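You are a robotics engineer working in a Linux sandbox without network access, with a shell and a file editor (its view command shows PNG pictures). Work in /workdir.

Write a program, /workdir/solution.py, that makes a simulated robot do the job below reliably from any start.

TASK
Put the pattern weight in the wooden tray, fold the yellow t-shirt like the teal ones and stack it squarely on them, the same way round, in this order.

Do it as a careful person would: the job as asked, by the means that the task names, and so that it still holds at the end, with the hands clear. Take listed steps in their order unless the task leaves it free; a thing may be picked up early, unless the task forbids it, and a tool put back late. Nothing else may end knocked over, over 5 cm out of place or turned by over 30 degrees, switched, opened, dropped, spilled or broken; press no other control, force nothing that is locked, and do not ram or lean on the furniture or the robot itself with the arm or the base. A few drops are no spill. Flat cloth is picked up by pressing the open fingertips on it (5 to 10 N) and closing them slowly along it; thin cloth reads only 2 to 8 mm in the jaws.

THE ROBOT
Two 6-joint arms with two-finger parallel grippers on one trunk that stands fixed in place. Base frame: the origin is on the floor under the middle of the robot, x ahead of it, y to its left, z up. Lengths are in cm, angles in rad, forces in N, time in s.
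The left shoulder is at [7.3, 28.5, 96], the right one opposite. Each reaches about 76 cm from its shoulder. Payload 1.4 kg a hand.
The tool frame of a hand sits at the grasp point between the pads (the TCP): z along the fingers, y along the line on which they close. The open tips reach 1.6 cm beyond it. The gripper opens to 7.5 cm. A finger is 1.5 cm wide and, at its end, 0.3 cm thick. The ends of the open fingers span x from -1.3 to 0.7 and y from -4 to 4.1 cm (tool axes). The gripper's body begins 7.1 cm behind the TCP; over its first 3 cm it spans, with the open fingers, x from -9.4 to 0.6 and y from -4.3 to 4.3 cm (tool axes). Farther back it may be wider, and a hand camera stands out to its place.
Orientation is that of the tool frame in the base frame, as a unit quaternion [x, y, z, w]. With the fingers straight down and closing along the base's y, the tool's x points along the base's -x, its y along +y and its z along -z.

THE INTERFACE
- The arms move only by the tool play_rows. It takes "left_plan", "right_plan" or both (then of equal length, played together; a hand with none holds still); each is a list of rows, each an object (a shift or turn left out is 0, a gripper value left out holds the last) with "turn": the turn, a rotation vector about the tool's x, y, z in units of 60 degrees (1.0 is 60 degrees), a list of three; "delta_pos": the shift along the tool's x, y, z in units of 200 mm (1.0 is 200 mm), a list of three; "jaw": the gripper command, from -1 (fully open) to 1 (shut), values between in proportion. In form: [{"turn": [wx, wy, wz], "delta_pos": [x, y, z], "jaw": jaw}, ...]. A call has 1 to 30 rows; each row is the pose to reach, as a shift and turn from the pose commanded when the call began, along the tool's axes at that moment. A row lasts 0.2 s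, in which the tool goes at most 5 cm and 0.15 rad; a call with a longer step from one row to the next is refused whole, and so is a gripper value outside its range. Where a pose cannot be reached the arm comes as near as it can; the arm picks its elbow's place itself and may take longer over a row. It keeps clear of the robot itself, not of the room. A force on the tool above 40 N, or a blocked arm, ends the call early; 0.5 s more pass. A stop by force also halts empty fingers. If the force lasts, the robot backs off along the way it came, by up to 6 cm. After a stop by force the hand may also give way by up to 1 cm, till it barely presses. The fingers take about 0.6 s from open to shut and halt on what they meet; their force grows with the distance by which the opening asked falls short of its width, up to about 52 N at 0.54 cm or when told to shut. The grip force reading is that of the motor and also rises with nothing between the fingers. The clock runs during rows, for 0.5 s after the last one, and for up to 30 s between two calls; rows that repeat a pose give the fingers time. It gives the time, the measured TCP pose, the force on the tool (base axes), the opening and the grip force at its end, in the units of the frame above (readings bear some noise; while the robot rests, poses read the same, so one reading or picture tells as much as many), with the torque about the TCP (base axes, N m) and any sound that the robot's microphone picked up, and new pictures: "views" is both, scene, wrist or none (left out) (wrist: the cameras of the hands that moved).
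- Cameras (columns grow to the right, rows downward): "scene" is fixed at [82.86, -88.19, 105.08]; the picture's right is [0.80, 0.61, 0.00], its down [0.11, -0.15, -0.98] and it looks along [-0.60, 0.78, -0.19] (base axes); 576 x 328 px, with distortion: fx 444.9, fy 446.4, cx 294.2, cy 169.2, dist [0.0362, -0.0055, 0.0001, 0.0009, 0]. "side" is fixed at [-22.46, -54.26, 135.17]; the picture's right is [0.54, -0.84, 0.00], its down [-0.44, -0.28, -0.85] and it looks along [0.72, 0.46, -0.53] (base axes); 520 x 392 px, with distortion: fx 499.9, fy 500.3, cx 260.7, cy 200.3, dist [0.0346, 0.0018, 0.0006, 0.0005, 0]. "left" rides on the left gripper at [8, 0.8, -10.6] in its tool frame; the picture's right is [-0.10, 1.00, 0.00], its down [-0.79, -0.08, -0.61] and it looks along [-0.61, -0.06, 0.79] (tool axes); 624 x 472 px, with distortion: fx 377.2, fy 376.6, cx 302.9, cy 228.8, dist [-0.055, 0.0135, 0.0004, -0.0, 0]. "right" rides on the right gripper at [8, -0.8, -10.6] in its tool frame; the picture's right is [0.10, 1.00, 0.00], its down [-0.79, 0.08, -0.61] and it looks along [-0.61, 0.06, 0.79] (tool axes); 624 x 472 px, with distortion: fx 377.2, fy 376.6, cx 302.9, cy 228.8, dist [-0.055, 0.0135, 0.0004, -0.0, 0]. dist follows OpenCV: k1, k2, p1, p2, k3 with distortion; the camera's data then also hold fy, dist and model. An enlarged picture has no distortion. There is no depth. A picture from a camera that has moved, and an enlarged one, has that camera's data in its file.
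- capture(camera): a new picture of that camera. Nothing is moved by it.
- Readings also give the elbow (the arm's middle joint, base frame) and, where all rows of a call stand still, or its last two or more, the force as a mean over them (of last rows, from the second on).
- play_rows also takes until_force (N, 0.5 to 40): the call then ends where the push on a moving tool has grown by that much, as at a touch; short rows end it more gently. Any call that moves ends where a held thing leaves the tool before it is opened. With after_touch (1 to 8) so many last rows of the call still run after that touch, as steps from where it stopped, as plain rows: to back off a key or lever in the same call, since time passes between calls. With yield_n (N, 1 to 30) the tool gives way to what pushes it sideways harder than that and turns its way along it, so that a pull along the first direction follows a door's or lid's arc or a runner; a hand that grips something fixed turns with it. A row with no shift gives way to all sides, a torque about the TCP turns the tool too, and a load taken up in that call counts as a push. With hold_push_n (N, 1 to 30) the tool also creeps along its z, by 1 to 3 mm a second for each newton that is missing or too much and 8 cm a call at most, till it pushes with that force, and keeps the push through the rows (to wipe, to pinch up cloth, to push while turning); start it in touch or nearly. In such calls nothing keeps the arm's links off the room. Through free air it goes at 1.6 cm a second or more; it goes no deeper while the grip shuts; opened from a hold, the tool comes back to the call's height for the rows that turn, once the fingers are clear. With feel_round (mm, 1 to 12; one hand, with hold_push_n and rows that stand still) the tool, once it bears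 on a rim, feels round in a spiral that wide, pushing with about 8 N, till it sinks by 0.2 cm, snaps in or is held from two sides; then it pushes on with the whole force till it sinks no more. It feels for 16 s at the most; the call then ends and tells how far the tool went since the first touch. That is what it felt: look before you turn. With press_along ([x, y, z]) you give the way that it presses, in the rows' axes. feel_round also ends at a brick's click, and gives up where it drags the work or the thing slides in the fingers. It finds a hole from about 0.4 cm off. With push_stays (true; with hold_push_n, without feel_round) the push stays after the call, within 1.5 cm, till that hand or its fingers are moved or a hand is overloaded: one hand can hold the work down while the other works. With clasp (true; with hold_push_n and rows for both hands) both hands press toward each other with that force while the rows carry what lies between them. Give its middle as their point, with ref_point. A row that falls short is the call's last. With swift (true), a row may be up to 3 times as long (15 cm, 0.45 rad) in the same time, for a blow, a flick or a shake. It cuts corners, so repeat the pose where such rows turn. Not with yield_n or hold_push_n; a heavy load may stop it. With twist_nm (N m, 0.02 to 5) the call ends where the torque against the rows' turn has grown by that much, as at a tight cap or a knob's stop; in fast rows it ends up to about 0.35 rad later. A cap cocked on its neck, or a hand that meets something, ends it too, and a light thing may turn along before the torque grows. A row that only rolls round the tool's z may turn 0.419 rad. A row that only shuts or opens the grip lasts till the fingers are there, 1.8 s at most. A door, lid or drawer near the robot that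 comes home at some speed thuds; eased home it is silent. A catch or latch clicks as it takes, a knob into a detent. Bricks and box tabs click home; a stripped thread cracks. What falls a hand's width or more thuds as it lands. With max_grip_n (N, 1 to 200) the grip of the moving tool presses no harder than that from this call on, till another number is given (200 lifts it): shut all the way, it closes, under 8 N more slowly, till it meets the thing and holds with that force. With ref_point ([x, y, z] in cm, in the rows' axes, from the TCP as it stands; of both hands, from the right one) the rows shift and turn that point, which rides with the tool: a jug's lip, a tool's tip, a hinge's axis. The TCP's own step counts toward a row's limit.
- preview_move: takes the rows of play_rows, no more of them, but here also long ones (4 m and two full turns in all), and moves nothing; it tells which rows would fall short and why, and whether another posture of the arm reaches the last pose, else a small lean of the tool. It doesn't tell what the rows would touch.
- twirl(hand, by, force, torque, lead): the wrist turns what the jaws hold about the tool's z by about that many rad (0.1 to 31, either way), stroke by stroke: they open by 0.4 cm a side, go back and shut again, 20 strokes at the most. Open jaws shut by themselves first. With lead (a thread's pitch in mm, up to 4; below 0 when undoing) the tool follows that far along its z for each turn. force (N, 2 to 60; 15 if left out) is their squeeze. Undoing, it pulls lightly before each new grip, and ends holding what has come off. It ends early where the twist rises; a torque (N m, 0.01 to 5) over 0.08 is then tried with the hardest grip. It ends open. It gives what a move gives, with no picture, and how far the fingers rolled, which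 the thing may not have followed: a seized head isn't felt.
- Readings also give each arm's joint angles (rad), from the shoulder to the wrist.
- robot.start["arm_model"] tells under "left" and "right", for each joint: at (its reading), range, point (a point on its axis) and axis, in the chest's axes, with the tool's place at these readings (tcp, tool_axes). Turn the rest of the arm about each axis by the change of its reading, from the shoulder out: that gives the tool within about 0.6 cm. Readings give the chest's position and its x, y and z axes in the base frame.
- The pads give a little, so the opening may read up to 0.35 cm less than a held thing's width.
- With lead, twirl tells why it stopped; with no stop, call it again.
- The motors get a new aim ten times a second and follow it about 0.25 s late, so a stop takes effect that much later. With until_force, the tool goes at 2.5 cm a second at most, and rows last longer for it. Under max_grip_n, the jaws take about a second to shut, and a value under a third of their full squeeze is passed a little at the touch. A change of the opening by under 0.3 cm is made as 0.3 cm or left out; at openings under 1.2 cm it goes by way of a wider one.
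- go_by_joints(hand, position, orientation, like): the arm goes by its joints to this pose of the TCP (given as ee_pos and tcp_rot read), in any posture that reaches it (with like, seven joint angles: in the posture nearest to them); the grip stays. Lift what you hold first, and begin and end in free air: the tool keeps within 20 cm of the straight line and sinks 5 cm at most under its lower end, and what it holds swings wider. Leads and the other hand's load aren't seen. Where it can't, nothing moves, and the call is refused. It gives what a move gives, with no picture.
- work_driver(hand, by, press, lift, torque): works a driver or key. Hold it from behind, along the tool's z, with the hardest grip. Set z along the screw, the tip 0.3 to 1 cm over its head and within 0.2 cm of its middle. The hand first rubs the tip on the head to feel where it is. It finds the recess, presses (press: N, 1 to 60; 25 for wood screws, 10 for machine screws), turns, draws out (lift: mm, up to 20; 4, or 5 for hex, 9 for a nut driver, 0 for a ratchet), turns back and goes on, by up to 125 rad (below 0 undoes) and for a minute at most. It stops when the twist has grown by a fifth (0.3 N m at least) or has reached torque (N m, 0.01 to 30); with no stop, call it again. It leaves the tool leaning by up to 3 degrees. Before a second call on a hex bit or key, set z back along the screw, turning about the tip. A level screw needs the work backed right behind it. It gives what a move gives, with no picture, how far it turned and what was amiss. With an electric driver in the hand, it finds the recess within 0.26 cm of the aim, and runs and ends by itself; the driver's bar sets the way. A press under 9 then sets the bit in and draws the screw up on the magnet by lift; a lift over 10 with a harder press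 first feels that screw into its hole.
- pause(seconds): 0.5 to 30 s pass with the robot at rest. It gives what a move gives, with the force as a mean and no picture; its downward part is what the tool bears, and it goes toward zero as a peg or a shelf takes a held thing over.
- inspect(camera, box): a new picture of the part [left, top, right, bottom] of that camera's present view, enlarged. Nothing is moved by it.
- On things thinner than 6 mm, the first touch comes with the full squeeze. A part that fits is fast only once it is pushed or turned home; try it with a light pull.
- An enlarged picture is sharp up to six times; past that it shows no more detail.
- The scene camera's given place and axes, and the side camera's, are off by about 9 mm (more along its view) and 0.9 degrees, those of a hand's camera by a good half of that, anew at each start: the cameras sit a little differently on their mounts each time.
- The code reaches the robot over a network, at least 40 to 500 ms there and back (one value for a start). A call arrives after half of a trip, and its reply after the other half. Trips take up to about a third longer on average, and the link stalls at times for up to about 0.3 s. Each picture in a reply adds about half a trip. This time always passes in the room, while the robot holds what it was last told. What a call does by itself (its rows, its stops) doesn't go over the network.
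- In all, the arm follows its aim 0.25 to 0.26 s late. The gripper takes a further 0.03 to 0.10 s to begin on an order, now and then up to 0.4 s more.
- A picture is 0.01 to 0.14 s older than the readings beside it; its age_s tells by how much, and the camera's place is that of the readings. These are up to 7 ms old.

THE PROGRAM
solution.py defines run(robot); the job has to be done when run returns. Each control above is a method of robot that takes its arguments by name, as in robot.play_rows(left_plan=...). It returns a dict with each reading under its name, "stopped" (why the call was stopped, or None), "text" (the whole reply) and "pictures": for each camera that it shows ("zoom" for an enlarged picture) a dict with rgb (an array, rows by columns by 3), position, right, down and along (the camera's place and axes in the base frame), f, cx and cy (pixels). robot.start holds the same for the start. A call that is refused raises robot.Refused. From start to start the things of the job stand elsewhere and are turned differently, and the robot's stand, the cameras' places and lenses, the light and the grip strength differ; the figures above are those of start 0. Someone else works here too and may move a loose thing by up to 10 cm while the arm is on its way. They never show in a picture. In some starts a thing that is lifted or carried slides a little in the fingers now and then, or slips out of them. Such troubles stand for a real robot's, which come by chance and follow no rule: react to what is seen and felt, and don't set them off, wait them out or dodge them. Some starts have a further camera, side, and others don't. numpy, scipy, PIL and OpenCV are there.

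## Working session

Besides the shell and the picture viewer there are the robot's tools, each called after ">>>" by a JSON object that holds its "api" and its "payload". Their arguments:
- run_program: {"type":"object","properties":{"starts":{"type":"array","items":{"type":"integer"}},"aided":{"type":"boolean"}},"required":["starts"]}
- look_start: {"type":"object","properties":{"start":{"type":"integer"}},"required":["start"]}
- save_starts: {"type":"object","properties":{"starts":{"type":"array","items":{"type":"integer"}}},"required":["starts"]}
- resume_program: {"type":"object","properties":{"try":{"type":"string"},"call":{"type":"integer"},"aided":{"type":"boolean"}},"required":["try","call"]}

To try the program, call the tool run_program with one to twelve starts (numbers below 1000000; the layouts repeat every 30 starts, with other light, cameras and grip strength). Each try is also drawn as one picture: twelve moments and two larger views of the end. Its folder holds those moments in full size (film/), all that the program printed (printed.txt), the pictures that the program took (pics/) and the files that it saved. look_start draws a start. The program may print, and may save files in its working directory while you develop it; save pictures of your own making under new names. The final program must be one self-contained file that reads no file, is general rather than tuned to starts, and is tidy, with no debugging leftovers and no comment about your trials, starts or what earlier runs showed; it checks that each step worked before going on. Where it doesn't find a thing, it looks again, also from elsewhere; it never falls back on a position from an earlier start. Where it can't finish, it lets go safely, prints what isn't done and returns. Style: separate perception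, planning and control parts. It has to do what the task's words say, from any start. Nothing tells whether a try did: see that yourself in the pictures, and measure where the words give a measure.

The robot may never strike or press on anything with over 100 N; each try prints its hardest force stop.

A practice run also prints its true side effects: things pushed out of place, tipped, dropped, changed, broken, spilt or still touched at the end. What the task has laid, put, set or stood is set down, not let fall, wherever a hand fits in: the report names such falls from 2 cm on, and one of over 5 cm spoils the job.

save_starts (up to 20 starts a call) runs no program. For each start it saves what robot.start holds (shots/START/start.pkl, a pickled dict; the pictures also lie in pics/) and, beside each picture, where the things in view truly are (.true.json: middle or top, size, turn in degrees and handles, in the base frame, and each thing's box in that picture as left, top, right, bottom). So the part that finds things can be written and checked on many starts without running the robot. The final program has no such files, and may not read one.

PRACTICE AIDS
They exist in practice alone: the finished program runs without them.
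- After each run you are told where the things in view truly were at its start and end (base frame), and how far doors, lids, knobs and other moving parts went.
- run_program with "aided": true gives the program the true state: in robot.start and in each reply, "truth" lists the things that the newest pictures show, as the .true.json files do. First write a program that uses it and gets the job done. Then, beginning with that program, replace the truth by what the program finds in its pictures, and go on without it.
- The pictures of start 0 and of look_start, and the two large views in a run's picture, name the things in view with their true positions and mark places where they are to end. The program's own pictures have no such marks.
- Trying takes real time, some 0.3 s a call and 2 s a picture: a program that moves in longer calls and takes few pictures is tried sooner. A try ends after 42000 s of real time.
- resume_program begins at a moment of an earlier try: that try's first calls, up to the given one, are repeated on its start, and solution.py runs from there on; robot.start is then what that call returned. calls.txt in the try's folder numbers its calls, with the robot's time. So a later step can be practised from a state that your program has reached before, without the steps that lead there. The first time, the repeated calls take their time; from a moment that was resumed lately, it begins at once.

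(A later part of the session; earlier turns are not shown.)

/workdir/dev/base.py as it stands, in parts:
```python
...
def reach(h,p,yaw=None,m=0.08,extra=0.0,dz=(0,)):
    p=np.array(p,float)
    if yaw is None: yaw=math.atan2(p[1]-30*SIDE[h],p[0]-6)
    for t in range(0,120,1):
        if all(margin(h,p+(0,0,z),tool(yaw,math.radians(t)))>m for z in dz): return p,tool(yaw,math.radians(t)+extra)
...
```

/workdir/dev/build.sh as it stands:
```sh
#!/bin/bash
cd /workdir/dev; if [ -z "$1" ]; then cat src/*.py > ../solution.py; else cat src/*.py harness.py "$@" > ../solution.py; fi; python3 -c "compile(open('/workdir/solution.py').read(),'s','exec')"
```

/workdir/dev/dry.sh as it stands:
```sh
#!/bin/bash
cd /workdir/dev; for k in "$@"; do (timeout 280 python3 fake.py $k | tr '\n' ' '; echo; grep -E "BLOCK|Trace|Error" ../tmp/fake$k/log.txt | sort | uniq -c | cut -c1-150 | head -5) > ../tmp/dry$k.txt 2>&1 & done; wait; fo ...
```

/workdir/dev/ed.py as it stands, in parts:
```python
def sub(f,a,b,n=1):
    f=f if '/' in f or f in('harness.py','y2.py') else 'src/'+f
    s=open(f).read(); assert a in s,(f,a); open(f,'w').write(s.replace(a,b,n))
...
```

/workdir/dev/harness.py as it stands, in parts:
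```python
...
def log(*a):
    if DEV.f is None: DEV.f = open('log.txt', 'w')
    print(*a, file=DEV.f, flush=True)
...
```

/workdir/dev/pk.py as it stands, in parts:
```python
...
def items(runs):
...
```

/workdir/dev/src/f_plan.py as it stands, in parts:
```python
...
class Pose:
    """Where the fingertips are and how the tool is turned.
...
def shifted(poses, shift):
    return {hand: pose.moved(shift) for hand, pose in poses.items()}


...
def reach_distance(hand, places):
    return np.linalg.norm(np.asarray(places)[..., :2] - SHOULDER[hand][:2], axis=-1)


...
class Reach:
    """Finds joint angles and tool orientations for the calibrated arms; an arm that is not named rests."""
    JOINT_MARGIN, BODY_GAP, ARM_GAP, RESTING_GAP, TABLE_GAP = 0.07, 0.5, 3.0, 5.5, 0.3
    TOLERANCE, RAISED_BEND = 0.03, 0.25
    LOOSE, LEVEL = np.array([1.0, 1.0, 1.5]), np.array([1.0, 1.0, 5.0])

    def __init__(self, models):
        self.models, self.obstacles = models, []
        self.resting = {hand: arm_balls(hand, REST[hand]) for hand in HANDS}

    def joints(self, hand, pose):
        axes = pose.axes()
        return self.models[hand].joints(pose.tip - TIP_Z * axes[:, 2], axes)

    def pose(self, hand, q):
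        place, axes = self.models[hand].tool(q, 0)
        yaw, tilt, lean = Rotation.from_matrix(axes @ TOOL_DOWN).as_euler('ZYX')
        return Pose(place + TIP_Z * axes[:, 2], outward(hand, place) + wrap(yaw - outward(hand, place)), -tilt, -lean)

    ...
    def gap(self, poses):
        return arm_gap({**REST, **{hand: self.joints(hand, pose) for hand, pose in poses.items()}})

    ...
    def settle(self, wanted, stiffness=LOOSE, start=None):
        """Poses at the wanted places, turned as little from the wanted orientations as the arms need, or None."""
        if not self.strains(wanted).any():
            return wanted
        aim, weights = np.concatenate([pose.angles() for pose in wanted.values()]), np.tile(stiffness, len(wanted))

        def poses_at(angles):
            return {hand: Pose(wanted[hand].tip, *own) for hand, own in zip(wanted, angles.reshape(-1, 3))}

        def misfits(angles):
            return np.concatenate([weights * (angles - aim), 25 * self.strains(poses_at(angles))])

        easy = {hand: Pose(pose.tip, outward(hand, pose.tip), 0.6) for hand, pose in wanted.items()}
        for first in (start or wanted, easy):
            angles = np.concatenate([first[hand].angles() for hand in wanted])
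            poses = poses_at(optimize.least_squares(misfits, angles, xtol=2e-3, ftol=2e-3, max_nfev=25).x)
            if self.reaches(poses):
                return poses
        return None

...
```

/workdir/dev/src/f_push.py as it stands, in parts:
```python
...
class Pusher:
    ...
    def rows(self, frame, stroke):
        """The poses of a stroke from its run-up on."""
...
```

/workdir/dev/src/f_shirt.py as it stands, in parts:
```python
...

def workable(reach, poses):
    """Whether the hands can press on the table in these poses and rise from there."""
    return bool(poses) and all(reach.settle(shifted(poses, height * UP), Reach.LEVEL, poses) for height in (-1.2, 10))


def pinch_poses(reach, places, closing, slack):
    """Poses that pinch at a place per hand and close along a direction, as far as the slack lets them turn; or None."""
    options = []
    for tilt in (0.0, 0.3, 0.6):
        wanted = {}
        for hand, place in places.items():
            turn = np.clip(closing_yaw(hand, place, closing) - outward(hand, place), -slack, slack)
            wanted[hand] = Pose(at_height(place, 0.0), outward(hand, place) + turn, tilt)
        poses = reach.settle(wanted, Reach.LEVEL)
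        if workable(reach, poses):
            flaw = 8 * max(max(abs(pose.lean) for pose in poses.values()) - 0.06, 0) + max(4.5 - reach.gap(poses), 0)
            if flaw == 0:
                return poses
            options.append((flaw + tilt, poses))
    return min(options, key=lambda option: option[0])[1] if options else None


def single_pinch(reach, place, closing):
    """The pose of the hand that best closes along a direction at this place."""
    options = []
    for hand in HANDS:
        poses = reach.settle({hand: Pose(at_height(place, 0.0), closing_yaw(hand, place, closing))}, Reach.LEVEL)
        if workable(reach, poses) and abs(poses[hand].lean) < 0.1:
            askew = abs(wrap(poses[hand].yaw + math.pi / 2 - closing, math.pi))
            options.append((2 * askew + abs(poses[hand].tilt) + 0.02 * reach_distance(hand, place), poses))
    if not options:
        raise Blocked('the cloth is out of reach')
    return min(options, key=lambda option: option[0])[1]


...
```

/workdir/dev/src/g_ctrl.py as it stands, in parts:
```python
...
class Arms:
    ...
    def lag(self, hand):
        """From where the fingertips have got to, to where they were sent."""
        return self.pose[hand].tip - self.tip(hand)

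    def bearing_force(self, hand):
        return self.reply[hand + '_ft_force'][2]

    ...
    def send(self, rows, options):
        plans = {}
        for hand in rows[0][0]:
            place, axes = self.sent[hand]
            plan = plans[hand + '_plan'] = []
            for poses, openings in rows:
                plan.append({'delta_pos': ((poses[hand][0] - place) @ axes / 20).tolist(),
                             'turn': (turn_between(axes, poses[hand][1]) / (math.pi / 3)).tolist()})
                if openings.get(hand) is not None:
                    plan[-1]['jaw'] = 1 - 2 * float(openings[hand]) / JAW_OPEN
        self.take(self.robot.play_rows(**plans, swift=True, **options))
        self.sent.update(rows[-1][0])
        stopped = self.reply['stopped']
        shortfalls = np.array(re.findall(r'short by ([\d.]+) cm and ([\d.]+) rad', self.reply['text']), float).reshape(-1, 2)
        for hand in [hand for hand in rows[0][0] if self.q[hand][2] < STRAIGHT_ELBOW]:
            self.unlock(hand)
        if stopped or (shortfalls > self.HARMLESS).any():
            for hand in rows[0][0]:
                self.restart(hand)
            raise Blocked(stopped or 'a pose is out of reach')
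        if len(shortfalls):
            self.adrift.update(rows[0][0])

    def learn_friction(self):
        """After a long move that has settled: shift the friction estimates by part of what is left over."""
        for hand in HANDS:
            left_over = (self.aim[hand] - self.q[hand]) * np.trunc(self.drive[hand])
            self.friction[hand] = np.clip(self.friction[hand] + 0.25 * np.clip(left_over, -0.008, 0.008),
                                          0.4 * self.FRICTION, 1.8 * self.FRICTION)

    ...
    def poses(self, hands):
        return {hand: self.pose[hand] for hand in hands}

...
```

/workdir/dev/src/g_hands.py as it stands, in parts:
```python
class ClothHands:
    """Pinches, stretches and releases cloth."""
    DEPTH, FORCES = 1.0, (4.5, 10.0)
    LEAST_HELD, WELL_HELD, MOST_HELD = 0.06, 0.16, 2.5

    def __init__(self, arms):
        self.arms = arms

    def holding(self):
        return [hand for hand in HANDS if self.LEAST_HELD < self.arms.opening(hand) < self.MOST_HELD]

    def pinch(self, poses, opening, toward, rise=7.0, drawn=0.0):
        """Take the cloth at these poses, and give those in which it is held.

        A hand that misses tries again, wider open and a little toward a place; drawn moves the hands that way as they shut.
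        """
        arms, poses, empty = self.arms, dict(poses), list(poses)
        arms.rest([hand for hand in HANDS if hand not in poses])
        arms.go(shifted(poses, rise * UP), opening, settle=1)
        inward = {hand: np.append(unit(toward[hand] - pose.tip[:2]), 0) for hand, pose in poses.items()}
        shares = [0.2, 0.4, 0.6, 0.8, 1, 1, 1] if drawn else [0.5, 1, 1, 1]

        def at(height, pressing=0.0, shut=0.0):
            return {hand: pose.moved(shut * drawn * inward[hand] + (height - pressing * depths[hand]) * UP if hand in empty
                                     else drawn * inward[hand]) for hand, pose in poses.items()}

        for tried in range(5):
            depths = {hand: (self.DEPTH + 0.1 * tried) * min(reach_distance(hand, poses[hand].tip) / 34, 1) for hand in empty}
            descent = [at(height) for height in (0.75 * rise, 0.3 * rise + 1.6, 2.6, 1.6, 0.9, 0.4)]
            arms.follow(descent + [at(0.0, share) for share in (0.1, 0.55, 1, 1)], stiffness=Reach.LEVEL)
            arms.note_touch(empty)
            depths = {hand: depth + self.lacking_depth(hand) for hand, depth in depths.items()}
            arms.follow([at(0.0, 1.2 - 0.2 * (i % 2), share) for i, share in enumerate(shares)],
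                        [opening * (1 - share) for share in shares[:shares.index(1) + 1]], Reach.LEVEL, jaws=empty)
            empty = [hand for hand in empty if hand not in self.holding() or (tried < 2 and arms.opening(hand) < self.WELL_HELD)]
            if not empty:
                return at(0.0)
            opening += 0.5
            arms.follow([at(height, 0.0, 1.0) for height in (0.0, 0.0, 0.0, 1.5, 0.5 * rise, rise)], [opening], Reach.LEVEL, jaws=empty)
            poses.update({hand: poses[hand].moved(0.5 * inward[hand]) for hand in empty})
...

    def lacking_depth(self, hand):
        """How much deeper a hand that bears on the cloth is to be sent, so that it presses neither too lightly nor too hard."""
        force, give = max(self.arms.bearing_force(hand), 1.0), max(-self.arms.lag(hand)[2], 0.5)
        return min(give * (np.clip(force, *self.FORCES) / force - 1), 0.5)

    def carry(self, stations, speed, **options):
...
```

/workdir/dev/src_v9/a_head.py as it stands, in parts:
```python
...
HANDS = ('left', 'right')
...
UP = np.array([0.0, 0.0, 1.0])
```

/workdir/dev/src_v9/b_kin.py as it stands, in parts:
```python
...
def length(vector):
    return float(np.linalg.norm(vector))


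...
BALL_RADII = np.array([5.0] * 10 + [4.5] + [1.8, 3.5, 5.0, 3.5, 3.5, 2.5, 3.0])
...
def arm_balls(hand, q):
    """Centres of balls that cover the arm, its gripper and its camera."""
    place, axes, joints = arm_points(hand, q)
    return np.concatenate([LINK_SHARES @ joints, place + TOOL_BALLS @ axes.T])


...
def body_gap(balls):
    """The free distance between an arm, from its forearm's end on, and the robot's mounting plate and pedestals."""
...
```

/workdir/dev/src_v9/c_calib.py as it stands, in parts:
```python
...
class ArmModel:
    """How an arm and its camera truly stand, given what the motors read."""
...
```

```bash
cd /workdir/dev; cat src/b_kin.py
```

```text
# ======================================================================================
# Geometry and arm kinematics
# ======================================================================================

SHOULDER = {hand: np.array([6.0, 30.0 * SIDE[hand], 96.0]) for hand in HANDS}
UPPER_ARM, FOREARM, WRIST = 26.4, (24.5, 6.0), 7.4
WRIST_TO_TCP = np.array([4.4, 0.0, 16.63])
STRAIGHT_ELBOW, LEAST_BEND = math.atan2(FOREARM[1], FOREARM[0]), 0.25
JOINT_LOW = np.array([-2.58, -1.535, STRAIGHT_ELBOW + LEAST_BEND, -1.535, -1.535, -2.059])
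JOINT_HIGH = np.array([2.58, 2.059, 3.054, 1.535, 1.535, 2.059])
TOOL_AT_ZERO = np.array([[0.0, 0.0, 1.0], [0.0, 1.0, 0.0], [-1.0, 0.0, 0.0]])
TOOL_DOWN = np.diag([-1.0, 1.0, -1.0])
PLATE_FRONT, PLATE_END, PLATE_TOP = 17.0, 43.0, 90.0
TIP_Z = 1.6
JAW_OPEN = 7.5


def other_hand(hand):
    return 'right' if hand == 'left' else 'left'


def rot_x(a):
    c, s = math.cos(a), math.sin(a)
    return np.array([[1, 0, 0], [0, c, -s], [0, s, c]])


def rot_y(a):
    c, s = math.cos(a), math.sin(a)
    return np.array([[c, 0, s], [0, 1, 0], [-s, 0, c]])


def rot_z(a):
    c, s = math.cos(a), math.sin(a)
    return np.array([[c, -s, 0], [s, c, 0], [0, 0, 1]])


def rot_vec(vector):
    return cv2.Rodrigues(np.asarray(vector, float))[0]


def turn_between(first, second):
    """The rotation vector from one orientation to another, in the axes of the first."""
    return Rotation.from_matrix(first.T @ second).as_rotvec()


def heading(angle):
    return np.array([math.cos(angle), math.sin(angle)])


def headings(angles):
    return np.stack([np.cos(angles), np.sin(angles)], -1)


def bearing(vector):
    return math.atan2(vector[1], vector[0])


def length(vector):
    return float(np.linalg.norm(vector))


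def unit(vector):
    return np.asarray(vector, float) / max(length(vector), 1e-9)


def wrap(angle, period=2 * math.pi):
    return (angle + period / 2) % period - period / 2


def ease(s):
    return s * s * (3 - 2 * s)


def at_height(xy, height):
    """The point so far above the table."""
    return np.array([xy[0], xy[1], TABLE_Z + height])


@dataclass
class Frame:
    """A place and a direction on the table; local x is ahead and local y to the left."""
    origin: np.ndarray
    angle: float

    def world(self, local):
        return self.origin + np.asarray(local, float) @ rot_z(self.angle)[:2, :2].T

    def local(self, world):
        return (np.asarray(world, float) - self.origin) @ rot_z(self.angle)[:2, :2]


def arm_points(hand, q):
    """Tool place and axes, and the shoulder, elbow, forearm end and wrist, at joint angles q."""
    base = rot_z(q[0])
    shoulder = SHOULDER[hand] + 2.0 * base[:, 0]
    elbow = shoulder + UPPER_ARM * (base @ rot_y(q[1]))[:, 2]
    forearm_end = elbow + base @ rot_y(q[1] + q[2] - math.pi / 2) @ (FOREARM[0], 0, FOREARM[1])
    pitched = base @ rot_y(q[1] + q[2] + q[3] - math.pi / 2)
    wrist = forearm_end + WRIST * pitched[:, 0]
    axes = pitched @ rot_z(q[4]) @ rot_x(q[5]) @ TOOL_AT_ZERO
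    return wrist + axes @ WRIST_TO_TCP, axes, np.array([shoulder, elbow, forearm_end, wrist])


def forward(hand, q):
    return arm_points(hand, q)[:2]


def inverse(hand, place, axes):
    """Joint angles for a tool pose; where it is too far away, the elbow's lies beyond its limit."""
    wrist = place - axes @ WRIST_TO_TCP - SHOULDER[hand]
    azimuth = bearing(wrist)
    hand_turn = rot_z(-azimuth) @ axes @ TOOL_AT_ZERO.T
    pitch = math.atan2(-hand_turn[2, 0], hand_turn[0, 0])
    out = math.hypot(wrist[0], wrist[1]) - 2.0 - WRIST * math.cos(pitch)
    up = wrist[2] + WRIST * math.sin(pitch)
    forearm = math.hypot(*FOREARM)
    cosine = (out * out + up * up - UPPER_ARM ** 2 - forearm ** 2) / (2 * UPPER_ARM * forearm)
    bend = math.acos(min(max(cosine, -1.0), math.cos(LEAST_BEND)))
    lift = math.atan2(out, up) - math.atan2(forearm * math.sin(bend), UPPER_ARM + forearm * math.cos(bend))
    elbow = bend + bearing(FOREARM)
    return np.array([azimuth, lift, elbow - 3 * max(cosine - math.cos(LEAST_BEND), 0), pitch - lift - elbow + math.pi / 2,
                     math.asin(min(1.0, max(-1.0, hand_turn[1, 0]))),
                     math.atan2(-hand_turn[1, 2], hand_turn[1, 1])])


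def joint_margins(q):
    return np.minimum(q - JOINT_LOW, JOINT_HIGH - q)


def read_joints(reply, hand):
    j, side = reply[hand + '_joint angles'], SIDE[hand]
    return np.array([-side * j[0], j[1], j[3], j[4], side * (j[5] - math.pi / 2), -side * j[6]])


def as_read(hand, q):
    side = SIDE[hand]
    return [float(angle) for angle in (-side * q[0], q[1], 0, q[2], q[3], side * q[4] + math.pi / 2, -side * q[5])]


LINK_SHARES = np.array([np.interp([0, 0.25, 0.5, 0.75, 1, 1.2, 1.4, 1.6, 1.8, 2, 3], range(4), joint) for joint in np.eye(4)]).T
TOOL_BALLS = np.array([[0, 0, -0.5], [-1.5, 0, -4], [-4.4, 0, -9], [-4.4, 2, -8], [-4.4, -2, -8], [2, 0, -12], [8, 0, -11]])
BALL_RADII = np.array([5.0] * 10 + [4.5] + [1.8, 3.5, 5.0, 3.5, 3.5, 2.5, 3.0])
KEPT_FREE = np.concatenate([[7.0] * 9, [8.3, 7.4], BALL_RADII[11:]])


def arm_balls(hand, q):
    """Centres of balls that cover the arm, its gripper and its camera."""
    place, axes, joints = arm_points(hand, q)
    return np.concatenate([LINK_SHARES @ joints, place + TOOL_BALLS @ axes.T])


def ball_gaps(left, right):
    """Distances between two arms' balls beyond what the robot itself keeps free."""
    return np.linalg.norm(left[:, None] - right, axis=2) - KEPT_FREE[:, None] - KEPT_FREE


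def arm_gap(joints):
    return float(ball_gaps(*(arm_balls(hand, joints[hand]) for hand in HANDS)).min())


def body_gap(balls):
    """The free distance between an arm, from its forearm's end on, and the robot's mounting plate and pedestals."""
    centres, radii = balls[9:], BALL_RADII[9:]
    plate = np.max([centres[:, 0] - PLATE_FRONT, np.abs(centres[:, 1]) - PLATE_END, centres[:, 2] - PLATE_TOP], axis=0) - radii
    plate[-1] = max(plate[-1], min(centres[-1, 2] - 87.0, max(centres[-1, 0] - 15.0, abs(centres[-1, 1]) - 41.0)))
    beside = np.hypot(centres[:, 0] - SHOULDER['left'][0], np.abs(centres[:, 1]) - SHOULDER['left'][1])
    pedestals = np.maximum(beside - 6.5, centres[:, 2] - 103.0) - radii
    return float(min(plate.min(), pedestals.min()))


def lowest_point(balls, first=0):
    """The height above the table of the lowest ball from this one on."""
    return float((balls[first:, 2] - BALL_RADII[first:]).min()) - TABLE_Z


def box_gap(balls, box, height):
    """The free distance between a gripper's body or camera and something that stands on the table."""
    beside, above = box.distance(balls[13:, :2]), balls[13:, 2] - TABLE_Z - height
    return float((np.hypot(np.maximum(beside, 0), np.maximum(above, 0)) - BALL_RADII[13:]).min())
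```

```bash
cd /workdir/runs; ls 045_start188 | head -20; sed -n 350,358p 045_start188/calls.txt | cut -c1-300; grep -B1 -A2 "out of reach, approached" 04[3-5]_start*/log.txt | grep -v BLOCKED | sed -E 's/out of reach, approached as far as the arm can//; s/the arm//' | cut -c1-330 | head -70
```

```text
calls.txt
ch01_run.pkl
ch01_run.png
ch02_hand_.pkl
ch02_hand_.png
ch03_run.pkl
ch03_run.png
ch04_run.pkl
ch04_run.png
ch05_run.pkl
ch05_run.png
ch06_run.pkl
ch06_run.png
ch07_run.pkl
ch07_run.png
ch08_run.pkl
ch08_run.png
ch09_tuck_.pkl
ch09_tuck_.png
ch10_tuck_.pkl
350 912.8 s play_rows
351 915.8 s play_rows
352 919.1 s play_rows
353 924.1 s play_rows
354 926.1 s play_rows
355 929.5 s play_rows
356 931.0 s play_rows
357 932.6 s play_rows
358 934.5 s play_rows
044_start34/log.txt-163 t415 +4.3 R1608 carry/glide/follow |l [66.3 18.8  0.3] e[-0.5 -0.5  0.3] F[-10   0   3] w0.37 |r [55.4  1.5  0.3] e[-0.4  1.1  0.3] F[-6 -2  2] w0.21 g11 
044_start34/log.txt:164 t417 +2.0 R1627 lay/release/jaws |l [66.3 18.7  0.4] e[-0.4 -0.6  0.4] F[0 0 0] w3.97 |r [55.7  1.9  0.6] e[-0.2  1.5  0.6] F[-1  1  2] w4.00 g11  right hand : row 1 (row 1:  can't take that pose from this posture; short by 0.0 cm and 0.052 rad)
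044_start34/log.txt-165 t418 +1.3 R1636 shift/glide/follow |l [67.2 18.6 10.7] e[ 0.5 -0.7  0.7] F[6 0 0] w3.97 |r [55.6  0.5 10.9] e[-0.2  0.1  0.9] F[4 3 1] w4.01 g13 
044_start34/log.txt-166 t421 +3.1 R1639 photograph/rest/travel |r [ 21.4 -39.4  21.8] e[-0.4 -1.  -2.5] F[3 0 2] w7.50 
--
044_start61/log.txt-71 t187 +3.1 R308 carry/glide/follow |l [35.1 -4.7  0.9] e[ 0.8 -0.2  0.9] F[1 0 5] w0.32 |r [53.  -6.8  0.4] e[-0.7  0.   0.4] F[-3 -1  4] w0.39 g3 
044_start61/log.txt:72 t193 +6.5 R411 hand_over/release/jaws |l [35.2 -4.9  1.1] e[ 0.9 -0.4  1.1] F[1 1 0] w4.03 |r [53.2 -6.8 -0.1] e[-0.5 -0.  -0.1] F[-4 -2  2] w4.00 g3  left hand : row 1 (row 1:  can't take that pose from this posture; short by 0.0 cm and 0.052 rad)
044_start61/log.txt-73 t194 +1.3 R429 shift/glide/follow |l [34.9 -4.7 10.4] e[ 0.6 -0.2  0.4] F[-1 -1 -3] w4.03 |r [54.4 -6.5  9.9] e[ 0.6  0.3 -0.1] F[ 2  1 -1] w4.00 g4 
044_start61/log.txt-74 t197 +2.1 R438 photograph/rest/travel |l [23.6 31.1 22.5] e[-1.   1.1 -1.7] F[ 2 -2  2] w7.50 
--
045_start161/log.txt-65 t160 +3.0 R265 carry/glide/follow |l [34.6 -0.6  0.8] e[ 0.5 -0.3  0.8] F[0 1 6] w0.34 |r [53.5 -2.8  0.4] e[-0.3 -0.1  0.4] F[-8 -5  3] w0.29 g3 
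045_start161/log.txt:66 t161 +1.9 R303 hand_over/release/jaws |l [34.8 -0.5  0.9] e[ 0.7 -0.2  0.9] F[1 0 1] w4.03 |r [54.1 -2.6  0.5] e[0.2 0.1 0.5] F[-3 -2  1] w3.99 g3  left hand : row 1 (row 1:  can't take that pose from this posture; short by 0.0 cm and 0.052 rad)
045_start161/log.txt-67 t163 +1.4 R318 shift/glide/follow |l [34.1 -0.9 10.3] e[-0.  -0.6  0.3] F[ 0  0 -2] w4.05 |r [54.8 -2.3 10.9] e[1.  0.4 0.9] F[-1  0  0] w3.99 g3 
045_start161/log.txt-68 t165 +2.1 R322 photograph/rest/travel |l [21.6 30.5 23. ] e[-1.6  0.4 -1.1] F[2 0 2] w7.50 
--
045_start161/log.txt-80 t195 +4.3 R508 carry/glide/follow |l [28.   3.6  0.5] e[ 0.7 -0.2  0.5] F[0 1 6] w0.40 |r [ 28.1 -12.6   0.4] e[0.8 0.1 0.4] F[4 0 3] w0.19 g10 
045_start161/log.txt:81 t197 +2.1 R537 lay/release/jaws |l [28.   3.4  0.7] e[ 0.7 -0.3  0.7] F[0 1 0] w4.01 |r [ 27.9 -12.3   0.6] e[0.6 0.4 0.6] F[ 0 -1  2] w3.97 g10  left hand : row 1 (row 1:  can't take that pose from this posture; short by 0.0 cm and 0.052 rad)
045_start161/log.txt-82 t199 +1.3 R550 shift/glide/follow |l [27.5  3.7 10.4] e[ 0.2 -0.   0.4] F[ 1  0 -1] w4.01 |r [ 28.4 -12.4  10.2] e[1.1 0.3 0.2] F[ 1 -2 -3] w3.99 g10 
045_start161/log.txt-83 t201 +2.1 R555 photograph/rest/travel |r [ 22.2 -38.   24.6] e[ 0.2 -0.   0.2] F[ 0  1 -2] w7.49 
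--
045_start167/log.txt-105 t260 +1.6 R817 lay/release/jaws |l [52.6 -2.4  0.5] e[ 0.6 -1.   0.5] F[-4  3 -1] w3.95 |r [ 67.5 -19.3   0.7] e[0.3 0.3 0.7] F[ 4 -1  4] w4.00 g9 
045_start167/log.txt:106 t261 +1.0 R824 shift/glide/follow |l [52.6 -2.5  0.6] e[ 0.7 -1.  -9.4] F[-4  3 -1] w3.95 |r [ 66.  -19.5   1. ] e[-1.1  0.1 -9. ] F[ 2 -1 -2] w4.00 g9  left hand : row 1 (row 1:  can't take that pose from this posture; short by 3.4 cm and 0.087 rad)
045_start167/log.txt-107 t262 +1.8 R838 put_down/let_go/jaws |l [52.8 -3.3  0.9] e[ 0.2 -0.9  0.3] F[0 0 0] w7.49 |r [ 65.5 -19.6   0.9] e[-0.4 -0.2 -0.1] F[ 2  1 -2] w7.50 g9 
--
045_start167/log.txt-370 t953 +4.9 R3477 carry/glide/follow |l [ 29.  -24.3   5.8] e[ 0.6 -0.6  1. ] F[ 2 -3  3] w0.50 |r [ 29.5 -35.6   5.1] e[0.3 0.2 0.3] F[1 0 7] w0.59 g4 
045_start167/log.txt:371 t955 +1.5 R3508 lay_on/release/jaws |l [ 29.  -24.4   5.9] e[ 0.7 -0.7  1.1] F[ 2 -6  0] w2.50 |r [ 29.2 -35.5   4.9] e[-0.1  0.3  0.1] F[0 1 6] w2.48 g4  left hand : row 1 (row 1:  can't take that pose from this posture; short by 0.0 cm and 0.052 rad)
045_start167/log.txt-372 t956 +1.3 R3529 shift/glide/follow |l [ 28.3 -23.1  15. ] e[-0.1  0.6  0.2] F[ 3 -7  2] w2.50 |r [ 29.8 -35.9  14.8] e[ 0.6 -0.1 -0. ] F[ 1  2 -2] w2.48 g7 
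045_start167/log.txt-373 t959 +2.8 R3531 photograph/rest/travel |l [23.7 30.5 21.9] e[-0.4  0.7 -2.6] F[ 1 -1  1] w7.49 
--
045_start168/log.txt-411 t1150 +1.6 R3701 carry/glide/follow |l [19.5 -8.8 42.1] e[ 0.2 -1.5  0.8] F[ 3 -8  5] w0.32 |r [ 22.7 -26.8  41.3] e[-0.2  1.7 -0. ] F[-2  7 -3] w0.26 g14 
045_start168/log.txt:412 t1154 +3.7 R3733 carry/glide/follow |l [50.3 -5.9 15.2] e[-13.8  -5.   15.2] F[-1  1  0] w0.29 |r [ 49.7 -21.9  12.5] e[-17.7  -2.7  12.5] F[-5 -1  0] w0.26 g10  left hand : row 10 (row 10:  can't take that pose from this posture; short by 1.3 cm and 0.017 rad)
045_start168/log.txt-413 t1155 +1.3 R3744 put_down/let_go/jaws |l [47.9 -4.2 10. ] e[-2.5  1.7 -5.3] F[ 6 -5  1] w7.49 
--
045_start183/log.txt-92 t250 +4.0 R734 carry/glide/follow |l [61.8  2.5  0.3] e[-0.3 -1.1  0.3] F[-9  1  1] w0.22 |r [ 64.6 -13.8   0. ] e[-0.7  0.8  0. ] F[-8 -1  1] w0.35 g11 
045_start183/log.txt:93 t253 +2.2 R751 lay/release/jaws |l [62.   2.1  0.6] e[-0.2 -1.4  0.6] F[-1  1  0] w4.03 |r [ 65.2 -14.1   0.2] e[-0.1  0.5  0.2] F[-5 -1  0] w4.05 g11  left hand : row 1 (row 1:  is stretched; short by 0.0 cm and 0.052 rad)
045_start183/log.txt-94 t254 +1.4 R762 shift/glide/follow |l [62.1  4.1 11. ] e[-0.   0.6  1. ] F[ 6 -3  2] w4.03 |r [ 65.7 -14.2  10.1] e[0.4 0.3 0.1] F[-3  0 -1] w4.05 g14 
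045_start183/log.txt-95 t257 +2.9 R765 photograph/rest/travel |l [24.7 31.7 22.8] e[ 0.8  2.1 -1.4] F[2 0 2] w7.50 
--
045_start184/log.txt-112 t267 +4.3 R748 carry/glide/follow |l [67.9 19.6  0.9] e[-0.2 -0.5  0.9] F[ 1 -1  2] w0.29 |r [54.3 -2.7  0.5] e[-0.2  0.7  0.5] F[-8 -3  2] w0.29 g12 
045_start184/log.txt:113 t268 +1.4 R763 lay/release/jaws |l [68.1 19.6  0.5] e[-0.  -0.6  0.5] F[ 2 -1  3] w4.00 |r [54.3 -2.7  0.3] e[-0.2  0.8  0.3] F[4 4 0] w4.00 g12  right hand : row 1 (row 1:  can't take that pose from this posture; short by 0.0 cm and 0.052 rad)
045_start184/log.txt-114 t269 +1.4 R774 shift/glide/follow |l [67.9 19.7  9.4] e[-0.2 -0.4 -0.6] F[-2  0 -1] w4.00 |r [54.8 -3.2 11.2] e[0.3 0.2 1.2] F[3 2 0] w4.00 g14 
045_start184/log.txt-115 t272 +3.0 R776 photograph/rest/travel |r [ 21.5 -39.1  22.1] e[-0.1 -0.9 -2.2] F[3 0 2] w7.49 
--
045_start184/log.txt-142 t342 +4.0 R1092 carry/glide/follow |l [66.7 17.8  0.6] e[-0.4 -0.7  0.6] F[-2  0  2] w0.29 |r [55.6 -0.8  0.6] e[0.1 1.  0.6] F[2 2 4] w0.36 g11 
045_start184/log.txt:143 t344 +2.0 R1109 lay/release/jaws |l [66.7 17.8  0.3] e[-0.5 -0.7  0.3] F[-7  2  2] w4.00 |r [55.6 -0.5  0.8] e[0.2 1.2 0.8] F[ 1  0 -1] w3.96 g11  right hand : row 1 (row 1:  can't take that pose from this posture; short by 0.0 cm and 0.07 rad)
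045_start184/log.txt-144 t346 +1.2 R1117 shift/glide/follow |l [67.2 17.9  9.3] e[ 0.  -0.6 -0.7] F[0 0 0] w4.00 |r [55.3 -1.9 11.1] e[-0.1 -0.1  1.1] F[4 2 1] w3.96 g13 
045_start184/log.txt-145 t348 +2.9 R1118 photograph/rest/travel |r [ 21.4 -39.7  21.1] e[-0.1 -1.4 -3.2] F[ 3 -1  2] w7.49 
--
045_start184/log.txt-360 t881 +3.9 R3984 carry/glide/follow |l [67.  18.6  0.4] e[-0.6 -0.5  0.4] F[ 1 -1  2] w0.29 |r [54.7 -1.4  0.4] e[-0.4  1.   0.4] F[-7 -3  2] w0.29 g11 
045_start184/log.txt:361 t883 +1.8 R3998 lay/release/jaws |l [67.1 18.6  0.4] e[-0.4 -0.5  0.4] F[-4  1  2] w4.00 |r [54.8 -1.2  0.5] e[-0.3  1.2  0.5] F[0 0 0] w4.00 g11  right hand : row 1 (row 1:  can't take that pose from this posture; short by 0.0 cm and 0.052 rad)
045_start184/log.txt-362 t884 +1.2 R4007 shift/glide/follow |l [67.7 18.6  9.8] e[ 0.2 -0.6 -0.2] F[0 0 0] w4.00 |r [54.8 -2.5 10.7] e[-0.3 -0.1  0.7] F[4 2 0] w4.00 g13 
045_start184/log.txt-363 t887 +3.1 R4009 photograph/rest/travel |r [ 21.4 -39.4  21.9] e[-0.2 -1.2 -2.4] F[2 0 2] w7.49 
--
045_start184/log.txt-414 t1018 +1.8 R4557 hand_over/release/jaws |l [36.4  7.3  0.6] e[0.6 0.1 0.6] F[-4  2  8] w4.00 |r [55.3  5.8  1.3] e[0.2 0.9 1.3] F[4 2 1] w4.03 g3 
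045_start184/log.txt:415 t1019 +0.9 R4568 shift/glide/follow |l [36.1  7.5  1.8] e[ 0.4  0.3 -8.2] F[ 0  1 -2] w4.00 |r [55.3  5.8  1.3] e[ 0.2  0.9 -8.7] F[2 2 0] w4.03 g3  right hand : row 1 (row 1:  is stretched; short by 2.6 cm and 0.017 rad)
045_start184/log.txt-416 t1020 +1.3 R4585 put_down/let_go/jaws |l [35.7  7.8  1.8] e[-0.3  0.4  0. ] F[ 0 -1 -2] w7.49 |r [55.4  5.8  1.2] e[ 0.2 -0.1 -0.1] F[7 4 1] w7.49 g3 
--
045_start184/log.txt-540 t1326 +4.2 R5880 carry/glide/follow |l [66.7 17.5  0.6] e[-0.2 -0.7  0.6] F[ 2 -1  2] w0.40 |r [55.1 -0.6  0.4] e[-0.5  0.9  0.4] F[-8 -3  5] w0.36 g11 
045_start184/log.txt:541 t1327 +1.6 R5894 lay/release/jaws |l [66.6 17.5  0.3] e[-0.3 -0.7  0.3] F[-4  1  2] w4.00 |r [55.4 -0.2  0.7] e[-0.3  1.2  0.7] F[-2 -1  0] w3.96 g11  right hand : row 1 (row 1:  can't take that pose from this posture; short by 0.0 cm and 0.052 rad)
045_start184/log.txt-542 t1328 +1.3 R5901 shift/glide/follow |l [67.  17.5  9.5] e[ 0.  -0.7 -0.5] F[ 8 -1  1] w4.00 |r [55.3 -1.3 10.9] e[-0.3  0.2  0.9] F[3 2 0] w3.96 g13 
045_start184/log.txt-543 t1331 +2.9 R5903 photograph/rest/travel |r [ 21.7 -39.4  22.1] e[ 0.1 -1.2 -2.2] F[2 0 2] w7.45 
--
045_start184/log.txt-570 t1400 +4.2 R6132 carry/glide/follow |l [67.3 19.1  0.7] e[-0.5 -0.6  0.7] F[ 1 -1  2] w0.25 |r [54.1 -1.7  0.4] e[-0.7  1.2  0.4] F[-8 -2  2] w0.29 g11 
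045_start184/log.txt:571 t1402 +1.4 R6142 lay/release/jaws |l [67.6 19.   0.6] e[-0.2 -0.6  0.6] F[2 0 1] w3.96 |r [54.2 -1.6  0.5] e[-0.5  1.4  0.5] F[-3 -2  0] w4.00 g11  right hand : row 1 (row 1:  can't take that pose from this posture; short by 0.0 cm and 0.052 rad)
045_start184/log.txt-572 t1403 +1.2 R6149 shift/glide/follow |l [67.7 19.   9. ] e[-0.2 -0.7 -1. ] F[-1  0  0] w3.96 |r [54.3 -2.8 10.7] e[-0.4  0.1  0.7] F[7 4 1] w4.00 g13 
045_start184/log.txt-573 t1406 +2.8 R6150 photograph/rest/travel |r [ 21.8 -39.7  21.6] e[ 0.2 -1.4 -2.7] F[ 3 -2  2] w7.49 
--
045_start187/log.txt-36 t92 +1.7 R104 pick_up/glide/follow |l [ 23.3 -19.    7.4] e[-1.2  0.5 -0.6] F[0 2 1] w7.50 
045_start187/log.txt:37 t93 +0.9 R105 pick_up/glide/follow |l [ 23.3 -19.3   6.4] e[-1.1  0.3  1.9] F[0 0 2] w7.50  left hand : row 1 (row 1:  would meet the robot's body; short by 0.3 cm and 0.0 rad)
045_start187/log.txt:38 t94 +1.0 R106 pick_up/glide/follow |l [ 23.5 -20.    5.6] e[-0.7 -0.5  5.5] F[-1  3  0] w7.50  left hand : row 2 (row 2:  would meet the robot's body; short by 1.3 cm and 0.017 rad)
```

```bash
cd /workdir/dev; cat > t47.py <<'E'
import sys; exec(''.join(open('src/'+f).read() for f in sorted(__import__('os').listdir('src')) if f.endswith('.py')))
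np.set_printoptions(precision=1,suppress=True,linewidth=200)
R=Reach({h:ArmModel(h) for h in HANDS})
for h,tip,ang in [('left',(23.7,-4.1,1.6),(-125,18,1)),('left',(23.7,-4.1,2.7),(-125,18,1)),('left',(24.4,-19.6,6),(-70,35,0))]:
    p=Pose(np.array(tip)+(0,0,74),*np.radians(ang)); q=R.joints(h,p); b=arm_balls(h,q); print(np.degrees(q), body_gap(b)); print(np.c_[b[9:],BALL_RADII[9:]])
E
python3 t47.py; grep -h -B3 "would meet the robot" ../runs/04[0-5]_start*/log.txt | cut -c1-260 | head -50
```

```text
[-60.4  35.8 106.6  30.6 -16.7  63.7] 1.0064510968919151
[[ 24.3  -2.3 101.6   5. ]
 [ 24.8  -3.1  94.3   4.5]
 [ 24.1  -3.6  77.6   1.8]
 [ 24.   -3.9  81.4   3.5]
 [ 23.3  -5.   87.    5. ]
 [ 24.8  -6.4  86.1   3.5]
 [ 21.5  -4.   86.1   3.5]
 [ 27.4   0.8  87.9   2.5]
 [ 30.5   5.2  85.1   3. ]]
[-60.4  34.4 106.   32.6 -16.7  63.7] 1.0064510968919116
[[ 24.3  -2.3 102.7   5. ]
 [ 24.8  -3.1  95.4   4.5]
 [ 24.1  -3.6  78.7   1.8]
 [ 24.   -3.9  82.5   3.5]
 [ 23.3  -5.   88.1   5. ]
 [ 24.8  -6.4  87.2   3.5]
 [ 21.5  -4.   87.2   3.5]
 [ 27.4   0.8  89.    2.5]
 [ 30.5   5.2  86.2   3. ]]
[-69.6  42.   90.4  12.6  -0.2   0.3] -0.3131331533554267
[[ 20.6  -9.2 103.5   5. ]
 [ 22.1 -13.2  97.5   4.5]
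 [ 24.  -18.5  81.7   1.8]
 [ 23.7 -17.7  85.4   3.5]
 [ 23.6 -17.3  91.2   5. ]
 [ 25.6 -17.1  90.4   3.5]
 [ 21.9 -18.5  90.4   3.5]
 [ 21.2 -10.7  90.    2.5]
 [ 19.7  -6.7  85.7   3. ]]
34 t87 +2.2 R101 chart/photograph/travel |l [35.5 30.4 27.1] e[-0.2 -0.   0.2] F[ 0 -1  2] w7.50 
35 t90 +3.2 R103 pick_up/go/travel |l [ 23.5 -19.1  11.4] e[-1.   0.3 -0.6] F[-2  9 -1] w7.50 
36 t92 +1.7 R104 pick_up/glide/follow |l [ 23.3 -19.    7.4] e[-1.2  0.5 -0.6] F[0 2 1] w7.50 
37 t93 +0.9 R105 pick_up/glide/follow |l [ 23.3 -19.3   6.4] e[-1.1  0.3  1.9] F[0 0 2] w7.50  left hand out of reach, approached as far as the arm can: row 1 (row 1: the arm would meet the robot's body; short by 0.3 cm and 0.0 rad)
38 t94 +1.0 R106 pick_up/glide/follow |l [ 23.5 -20.    5.6] e[-0.7 -0.5  5.5] F[-1  3  0] w7.50  left hand out of reach, approached as far as the arm can: row 2 (row 2: the arm would meet the robot's body; short by 1.3 cm and 0.017 rad)
--
60 t152 +1.7 R322 pinch/pinch/follow |l [53.3 -7.8  0.3] e[ 0.3 -0.4  1.3] F[-7  5  2] w0.41 |r [36.1 -4.2  0.1] e[1.1 0.6 1.1] F[1 0 5] w0.37 g2 
61 t153 +1.3 R340 carry/glide/follow |l [53.3 -7.6  4.8] e[ 0.3 -0.1 -0.2] F[ 0  1 -1] w0.41 |r [35.8 -4.4  5.3] e[0.9 0.3 0.3] F[ 0  0 -2] w0.33 g2 
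62 t156 +3.0 R377 carry/glide/follow |l [66.4  3.2 37.5] e[-0.3 -1.3 -0.7] F[ 7 -5  3] w0.41 |r [ 72.2 -10.9  37.5] e[-0.7  1.5 -0.7] F[-4  2 -1] w0.37 g12 
63 t160 +3.9 R428 carry/glide/follow |l [ 27.3 -11.2   1.2] e[1.7 0.6 1.2] F[-1  0  1] w0.37 |r [ 32.1 -25.7   0.5] e[1.3 0.7 0.5] F[ 2  1 -2] w0.33 g8  left hand out of reach, approached as far as the arm can: row 15 (row 15: the arm would meet the robot's bo
--
321 t846 +1.3 R2724 carry/glide/follow |l [63.9 -4.2  5.1] e[ 0.4 -0.3  0.1] F[ 6 -4  0] w0.37 |r [ 47.4 -11.5   5.4] e[0.8 0.1 0.4] F[ 0 -1 -2] w0.26 g4 
322 t849 +2.8 R2759 carry/glide/follow |l [65.4  3.3 37.5] e[-0.3 -0.9 -0.7] F[ 4 -2  3] w0.37 |r [ 71.6 -12.6  37.9] e[-0.3  0.1 -0.3] F[-7 -1 -2] w0.26 g13 
323 t850 +1.8 R2780 carry/glide/follow |l [65.2  4.6 37.2] e[ 0.1 -1.2 -1. ] F[ 1 -1 -2] w0.37 |r [ 72.2 -14.   38.1] e[-0.3  0.4 -0.1] F[-7 -2 -4] w0.26 g14 
324 t854 +3.7 R2825 carry/glide/follow |l [27.1 -8.8  1.5] e[2.3 0.8 1.5] F[-1  0  2] w0.33 |r [ 33.7 -27.9   0.9] e[2.  0.6 0.9] F[3 1 2] w0.26 g9  left hand out of reach, approached as far as the arm can: row 14 (row 14: the arm would meet the robot's body; 
--
LOOK (0.34, 5.2) -165 area 378
PINCH {'l': (array([23.7, -4.1]), array([-125,   18,    1])), 'r': (array([ 46.9, -20. ]), array([56,  0,  0]))}
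352 t930 +3.4 R3138 pinch/go/travel |l [23.4 -3.8  9.9] e[-0.3  0.3 -0.1] F[-2  3  0] w4.00 |r [ 46.6 -19.8  10. ] e[-0.4  0.2 -0. ] F[2 0 2] w3.96 g7 
353 t931 +1.5 R3143 pinch/pinch/follow |l [23.6 -4.3  2.7] e[-0.1 -0.1  3.7] F[-1  0  1] w4.00 |r [ 46.7 -19.7   1.6] e[-0.2  0.3  2.6] F[0 1 2] w3.96 g8  left hand out of reach, approached as far as the arm can: row 4 (row 4: the arm would meet the robot's bo
```

```bash
cd /workdir/runs; grep -h -B4 "BLOCKED.*\] is out of reach" 04[3-5]_start*/log.txt | cut -c1-230; cd ../dev; cat > t48.py <<'E'
import re,glob,sys,numpy as np
R=[]
for run in sys.argv[1:]:
  for d in sorted(glob.glob(f'../runs/{run}_start*')):
    L=open(d+'/log.txt').read().split('\n');P=lambda l:{h:(np.array(p.split(),float),np.array(e.split(),float),np.array(F.split(),float),float(w)) for h,p,e,F,w in re.findall(r'\|([lr]) \[([^\]]*)\] e\[([^\]]*)\] F\[([^\]]*)\] w([\d.]+)',l)}
    for i,l in enumerate(L):
        if l.startswith('PINCH'):
            A={h:np.array(a.split(','),float) for h,a in re.findall(r"'([lr])': \(array\(\[[^\]]*\]\), array\(\[([^\]]*)\]",l)}
            js=[j for j in range(i,min(i+8,len(L))) if 'pinch/pinch/follow' in L[j]]
            if len(js)<2: continue
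            b=P(L[js[1]])
            for h in A:
                if h in b: R.append((abs(A[h][2]),abs(A[h][1]),b[h][3]))
R=np.array(R)
for k in (0,1):
  for lo,hi in((0,2),(2,5),(5,8),(8,12),(12,18),(18,25),(25,33),(33,42),(42,90)):
    m=(R[:,k]>=lo)&(R[:,k]<hi)
    if m.any(): print('lean tilt'.split()[k],lo,m.sum(),'miss %.2f'%(R[m,2]<0.16).mean())
E
python3 t48.py 040 041 042 043 044 045
```

```text
LOOK (0.76, 3.4) -611 area 887
LIE False [69.5 -8. ] 192 42 0.99 cr 0.149 nk 0.003 [array([24.8, 15.5]), array([28.8, 14.4])]
PINCH {'l': (array([64.2,  0.7]), array([-34,  37,  -3])), 'r': (array([35.2, -2.8]), array([60, 34,  0]))}
524 t1475 +4.1 R4840 pinch/go/travel |l [64.1 -0.  10.1] e[-0.1 -0.7  0.1] F[-6  4 -1] w4.00 |r [34.7 -3.   9.4] e[-0.5 -0.3 -0.6] F[0 1 3] w4.00 g9 
BLOCKED [[64.0, 1.0, 73.0], [35.0, -3.0, 73.0]] is out of reach follow/track/binit
lean 0 778 miss 0.03
lean 2 23 miss 0.00
lean 5 5 miss 0.00
lean 12 1 miss 0.00
lean 18 3 miss 0.67
lean 33 3 miss 0.33
tilt 0 221 miss 0.03
tilt 2 12 miss 0.17
tilt 5 12 miss 0.00
tilt 8 35 miss 0.00
tilt 12 120 miss 0.01
tilt 18 97 miss 0.06
tilt 25 139 miss 0.06
tilt 33 151 miss 0.02
tilt 42 26 miss 0.08
```

```bash
cd /workdir/dev; cp -r src src_v10; cat > /tmp/e1.py <<'E'
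from ed import *
sub('f_plan.py',"for first in (start or wanted, easy):","for first in filter(None, (start, wanted, easy)):")
sub('f_plan.py',"= 0.07, 0.5, 3.0, 5.5, 0.3","= 0.07, 1.1, 3.0, 5.5, 0.3")
sub('f_shirt.py',"""        if workable(reach, poses):
            flaw = 8 * max(max(abs(pose.lean) for pose in poses.values()) - 0.06, 0) + max(4.5 - reach.gap(poses), 0)
""","""        if workable(reach, poses, 0.25):
            flaw = 8 * max(max(abs(pose.lean) for pose in poses.values()) - 0.06, 0) + max(4.5 - reach.gap(poses), 0)
""")
sub('f_shirt.py','''def workable(reach, poses):
    """Whether the hands can press on the table in these poses and rise from there."""
    return bool(poses) and all(reach.settle(shifted(poses, height * UP), Reach.LEVEL, poses) for height in (-1.2, 10))
''','''def workable(reach, poses, lean):
    """Whether the hands can press on the table in these poses, with no more than this lean, and rise from there."""
    if not poses or any(abs(pose.lean) > lean for pose in poses.values()):
        return False
    return all(reach.settle(shifted(poses, height * UP), Reach.LEVEL, poses) for height in (-1.2, 10))
''')
sub('f_shirt.py',"if workable(reach, poses) and abs(poses[hand].lean) < 0.1:","if workable(reach, poses, 0.1):")
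sub('g_hands.py',"""        shares = [0.2, 0.4, 0.6, 0.8, 1, 1, 1] if drawn else [0.5, 1, 1, 1]
""","""        depths = {hand: self.DEPTH * min(reach_distance(hand, pose.tip) / 34, 1) for hand, pose in poses.items()}
        shares = [0.2, 0.4, 0.6, 0.8, 1, 1, 1] if drawn else [0.5, 1, 1, 1]
""")
sub('g_hands.py',"""            depths = {hand: (self.DEPTH + 0.1 * tried) * min(reach_distance(hand, poses[hand].tip) / 34, 1) for hand in empty}
""","")
sub('g_hands.py',"depths = {hand: depth + self.lacking_depth(hand) for hand, depth in depths.items()}","depths = {hand: depths[hand] + self.lacking_depth(hand, tried) for hand in empty}")
sub('g_hands.py','''    def lacking_depth(self, hand):
        """How much deeper a hand that bears on the cloth is to be sent, so that it presses neither too lightly nor too hard."""
        force, give = max(self.arms.bearing_force(hand), 1.0), max(-self.arms.lag(hand)[2], 0.5)
        return min(give * (np.clip(force, *self.FORCES) / force - 1), 0.5)
''','''    def lacking_depth(self, hand, misses):
        """How much deeper a hand that bears on the cloth is to be sent, so that it presses neither too lightly nor too hard."""
        force, give = max(self.arms.bearing_force(hand), 1.0), max(-self.arms.lag(hand)[2], 0.5)
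        return min(give * (np.clip(force, self.LEAST_FORCE + misses, self.MOST_FORCE) / force - 1), 0.6)
''')
sub('g_hands.py',"DEPTH, FORCES = 1.0, (4.5, 10.0)","DEPTH, LEAST_FORCE, MOST_FORCE = 1.0, 4.5, 10.0")
sub('g_ctrl.py',"""        stopped = self.reply['stopped']
        shortfalls = np.array(re.findall(r'short by ([\\d.]+) cm and ([\\d.]+) rad', self.reply['text']), float).reshape(-1, 2)
""","""        stopped, shortfalls = self.reply['stopped'], self.shortfalls([poses for poses, _ in rows])
""")
sub('g_ctrl.py',"""    def learn_friction(self):""",'''    def shortfalls(self, rows):
        """For each row that the last call could not play: the way and the turn that are missing to the end of these rows."""
        found = re.findall(r'row (\\d+):[^;]*; short by ([\\d.]+) cm and ([\\d.]+) rad', self.reply['text'])
        ahead = [max(length(poses[hand][0] - rows[-1][hand][0]) for hand in poses) for poses in rows]
        return np.reshape([(float(way) + ahead[min(int(row), len(rows)) - 1], float(turn)) for row, way, turn in found], (-1, 2))

    def learn_friction(self):''')
E
PYTHONPATH=. python3 /tmp/e1.py; grep -h "short by" ../runs/0[2-4]*_start*/log.txt | sed -E 's/.*(left|right) hand (out of|leant)/\2/; s/[0-9.]+/N/g' | sort | uniq -c | sort -rn | head -20; grep -n "short by" fake.py
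```

```text
     41 out of reach, approached as far as the arm can: row N (row N: the arm can't take that pose from this posture; short by N cm and N rad)
     14 out of reach, approached as far as the arm can: row N (row N: the arm would meet the robot's body; short by N cm and N rad)
      9 out of reach, approached as far as the arm can: row N (row N: the arm is stretched; short by N cm and N rad)
      9 (N, N) N N gap -N jm N left hand would fall short: row N (row N: the arm would meet the robot's body; short by N cm and N rad; no clear posture reaches the last pose from here; it does with the tool turned by [-N, -N, -N] rad about the base axes)
      8 out of reach, approached as far as the arm can: row N (row N: joint N at its end (N is at the shoulder); short by N cm and N rad)
      7 (N, N) N N gap -N jm N left hand would fall short: row N (row N: the arm would meet the robot's body; short by N cm and N rad; no clear posture reaches the last pose from here; it does with the tool turned by [-N, N, N] rad about the base axes)
      3 (N, N) N N gap -N jm N left hand would fall short: row N (row N: the arm would meet the robot's body; short by N cm and N rad; no clear posture reaches the last pose from here; it does with the tool turned by [-N, N, -N] rad about the base axes)
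      2 (N, N) -N N gap N jm N left hand would fall short: row N (row N: joint N at its end (N is at the shoulder); short by N cm and N rad; another posture of the arm reaches the last pose)
      2 (N, N) -N N gap -N jm N left hand would fall short: row N (row N: the arm would meet the robot's body; short by N cm and N rad; another posture of the arm reaches the last pose)
      2 (N, N) -N N gap -N jm N left hand would fall short: row N (row N: joint N at its end (N is at the shoulder); short by N cm and N rad; another posture of the arm reaches the last pose)
      1 out of reach, approached as far as the arm can: row N (row N: the arm would meet the other arm; short by N cm and N rad)
      1 (N, N) N N gap -N jm N left hand would fall short: row N, N (row N: the arm would meet the robot's body; short by N cm and N rad; no clear posture reaches the last pose from here)
```

```bash
cd /workdir/dev; ./build.sh y7.py; time ./dry.sh 0 7; time ./dry.sh 9 23; cat t45.py | head -30
```

```text
Done. real 36 0 474.19999999999993 
Done. real 33 7 436.20000000000005 
Done. real 33 9 460.2 
Stopped: the arms would meet. Not done: putting the pattern weight in the tray; folding the yellow t-shirt neatly and stacking it. real 19 23 77.20000000000002 
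      1 BLOCKED the arms would meet go/travel/binit
from lays import *
import types,time
rng=np.random.default_rng(int(sys.argv[1]));shake=float(sys.argv[2])
for k in range(int(sys.argv[3]),30,2):
    T=layouts()[k]
    try: table,tray,pile=scene(k)
    except KeyError:
        T['folded teal t-shirt']=dict(centre=[68,2],yaw=0);layouts=lambda L={**layouts(),k:T}:L
        import lays;lays.layouts=layouts;table,tray,pile=scene(k)
    c=np.array(T['yellow t-shirt']['centre'][:2]);w0=np.array(T['pattern weight']['centre'][:2])
    while True:
        w=w0+shake*heading(rng.uniform(0,7))
        if length(w-c)>13 and table.local(w)[0]>3 and pile.distance(w)>3 or shake==0: break
    b=types.SimpleNamespace(table=table,tray=tray,pile=pile,weight=w,arms=None,reach=Reach({h:ArmModel(h) for h in HANDS}),cloth=types.SimpleNamespace(distance=lambda P:np.linalg.norm(P-c,axis=-1)-11))
    S=WeightStep(b);out=[];t0=time.time()
    S.pick_up=lambda h,t:out.append('%s%.0f'%(h[0],math.degrees(t))) or True
    def carry(h,P,H,into): b.weight=P[-1];out.append('%s h%.1f x%.0f'%('TRAY' if into else P[-1].round(),H.max(),P[:,0].min()))
    S.carry=carry
    try:
        for i in range(4):
            S.move_on()
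            if 'TRAY' in out[-1]: break
    except Unfinished: out.append('FAIL')
    print(k,w.round(),*out,'%.0fs'%(time.time()-t0),flush=True)
real	0m38.725s
user	1m12.386s
sys	0m1.980s

real	0m36.187s
user	0m58.087s
sys	0m1.634s
```

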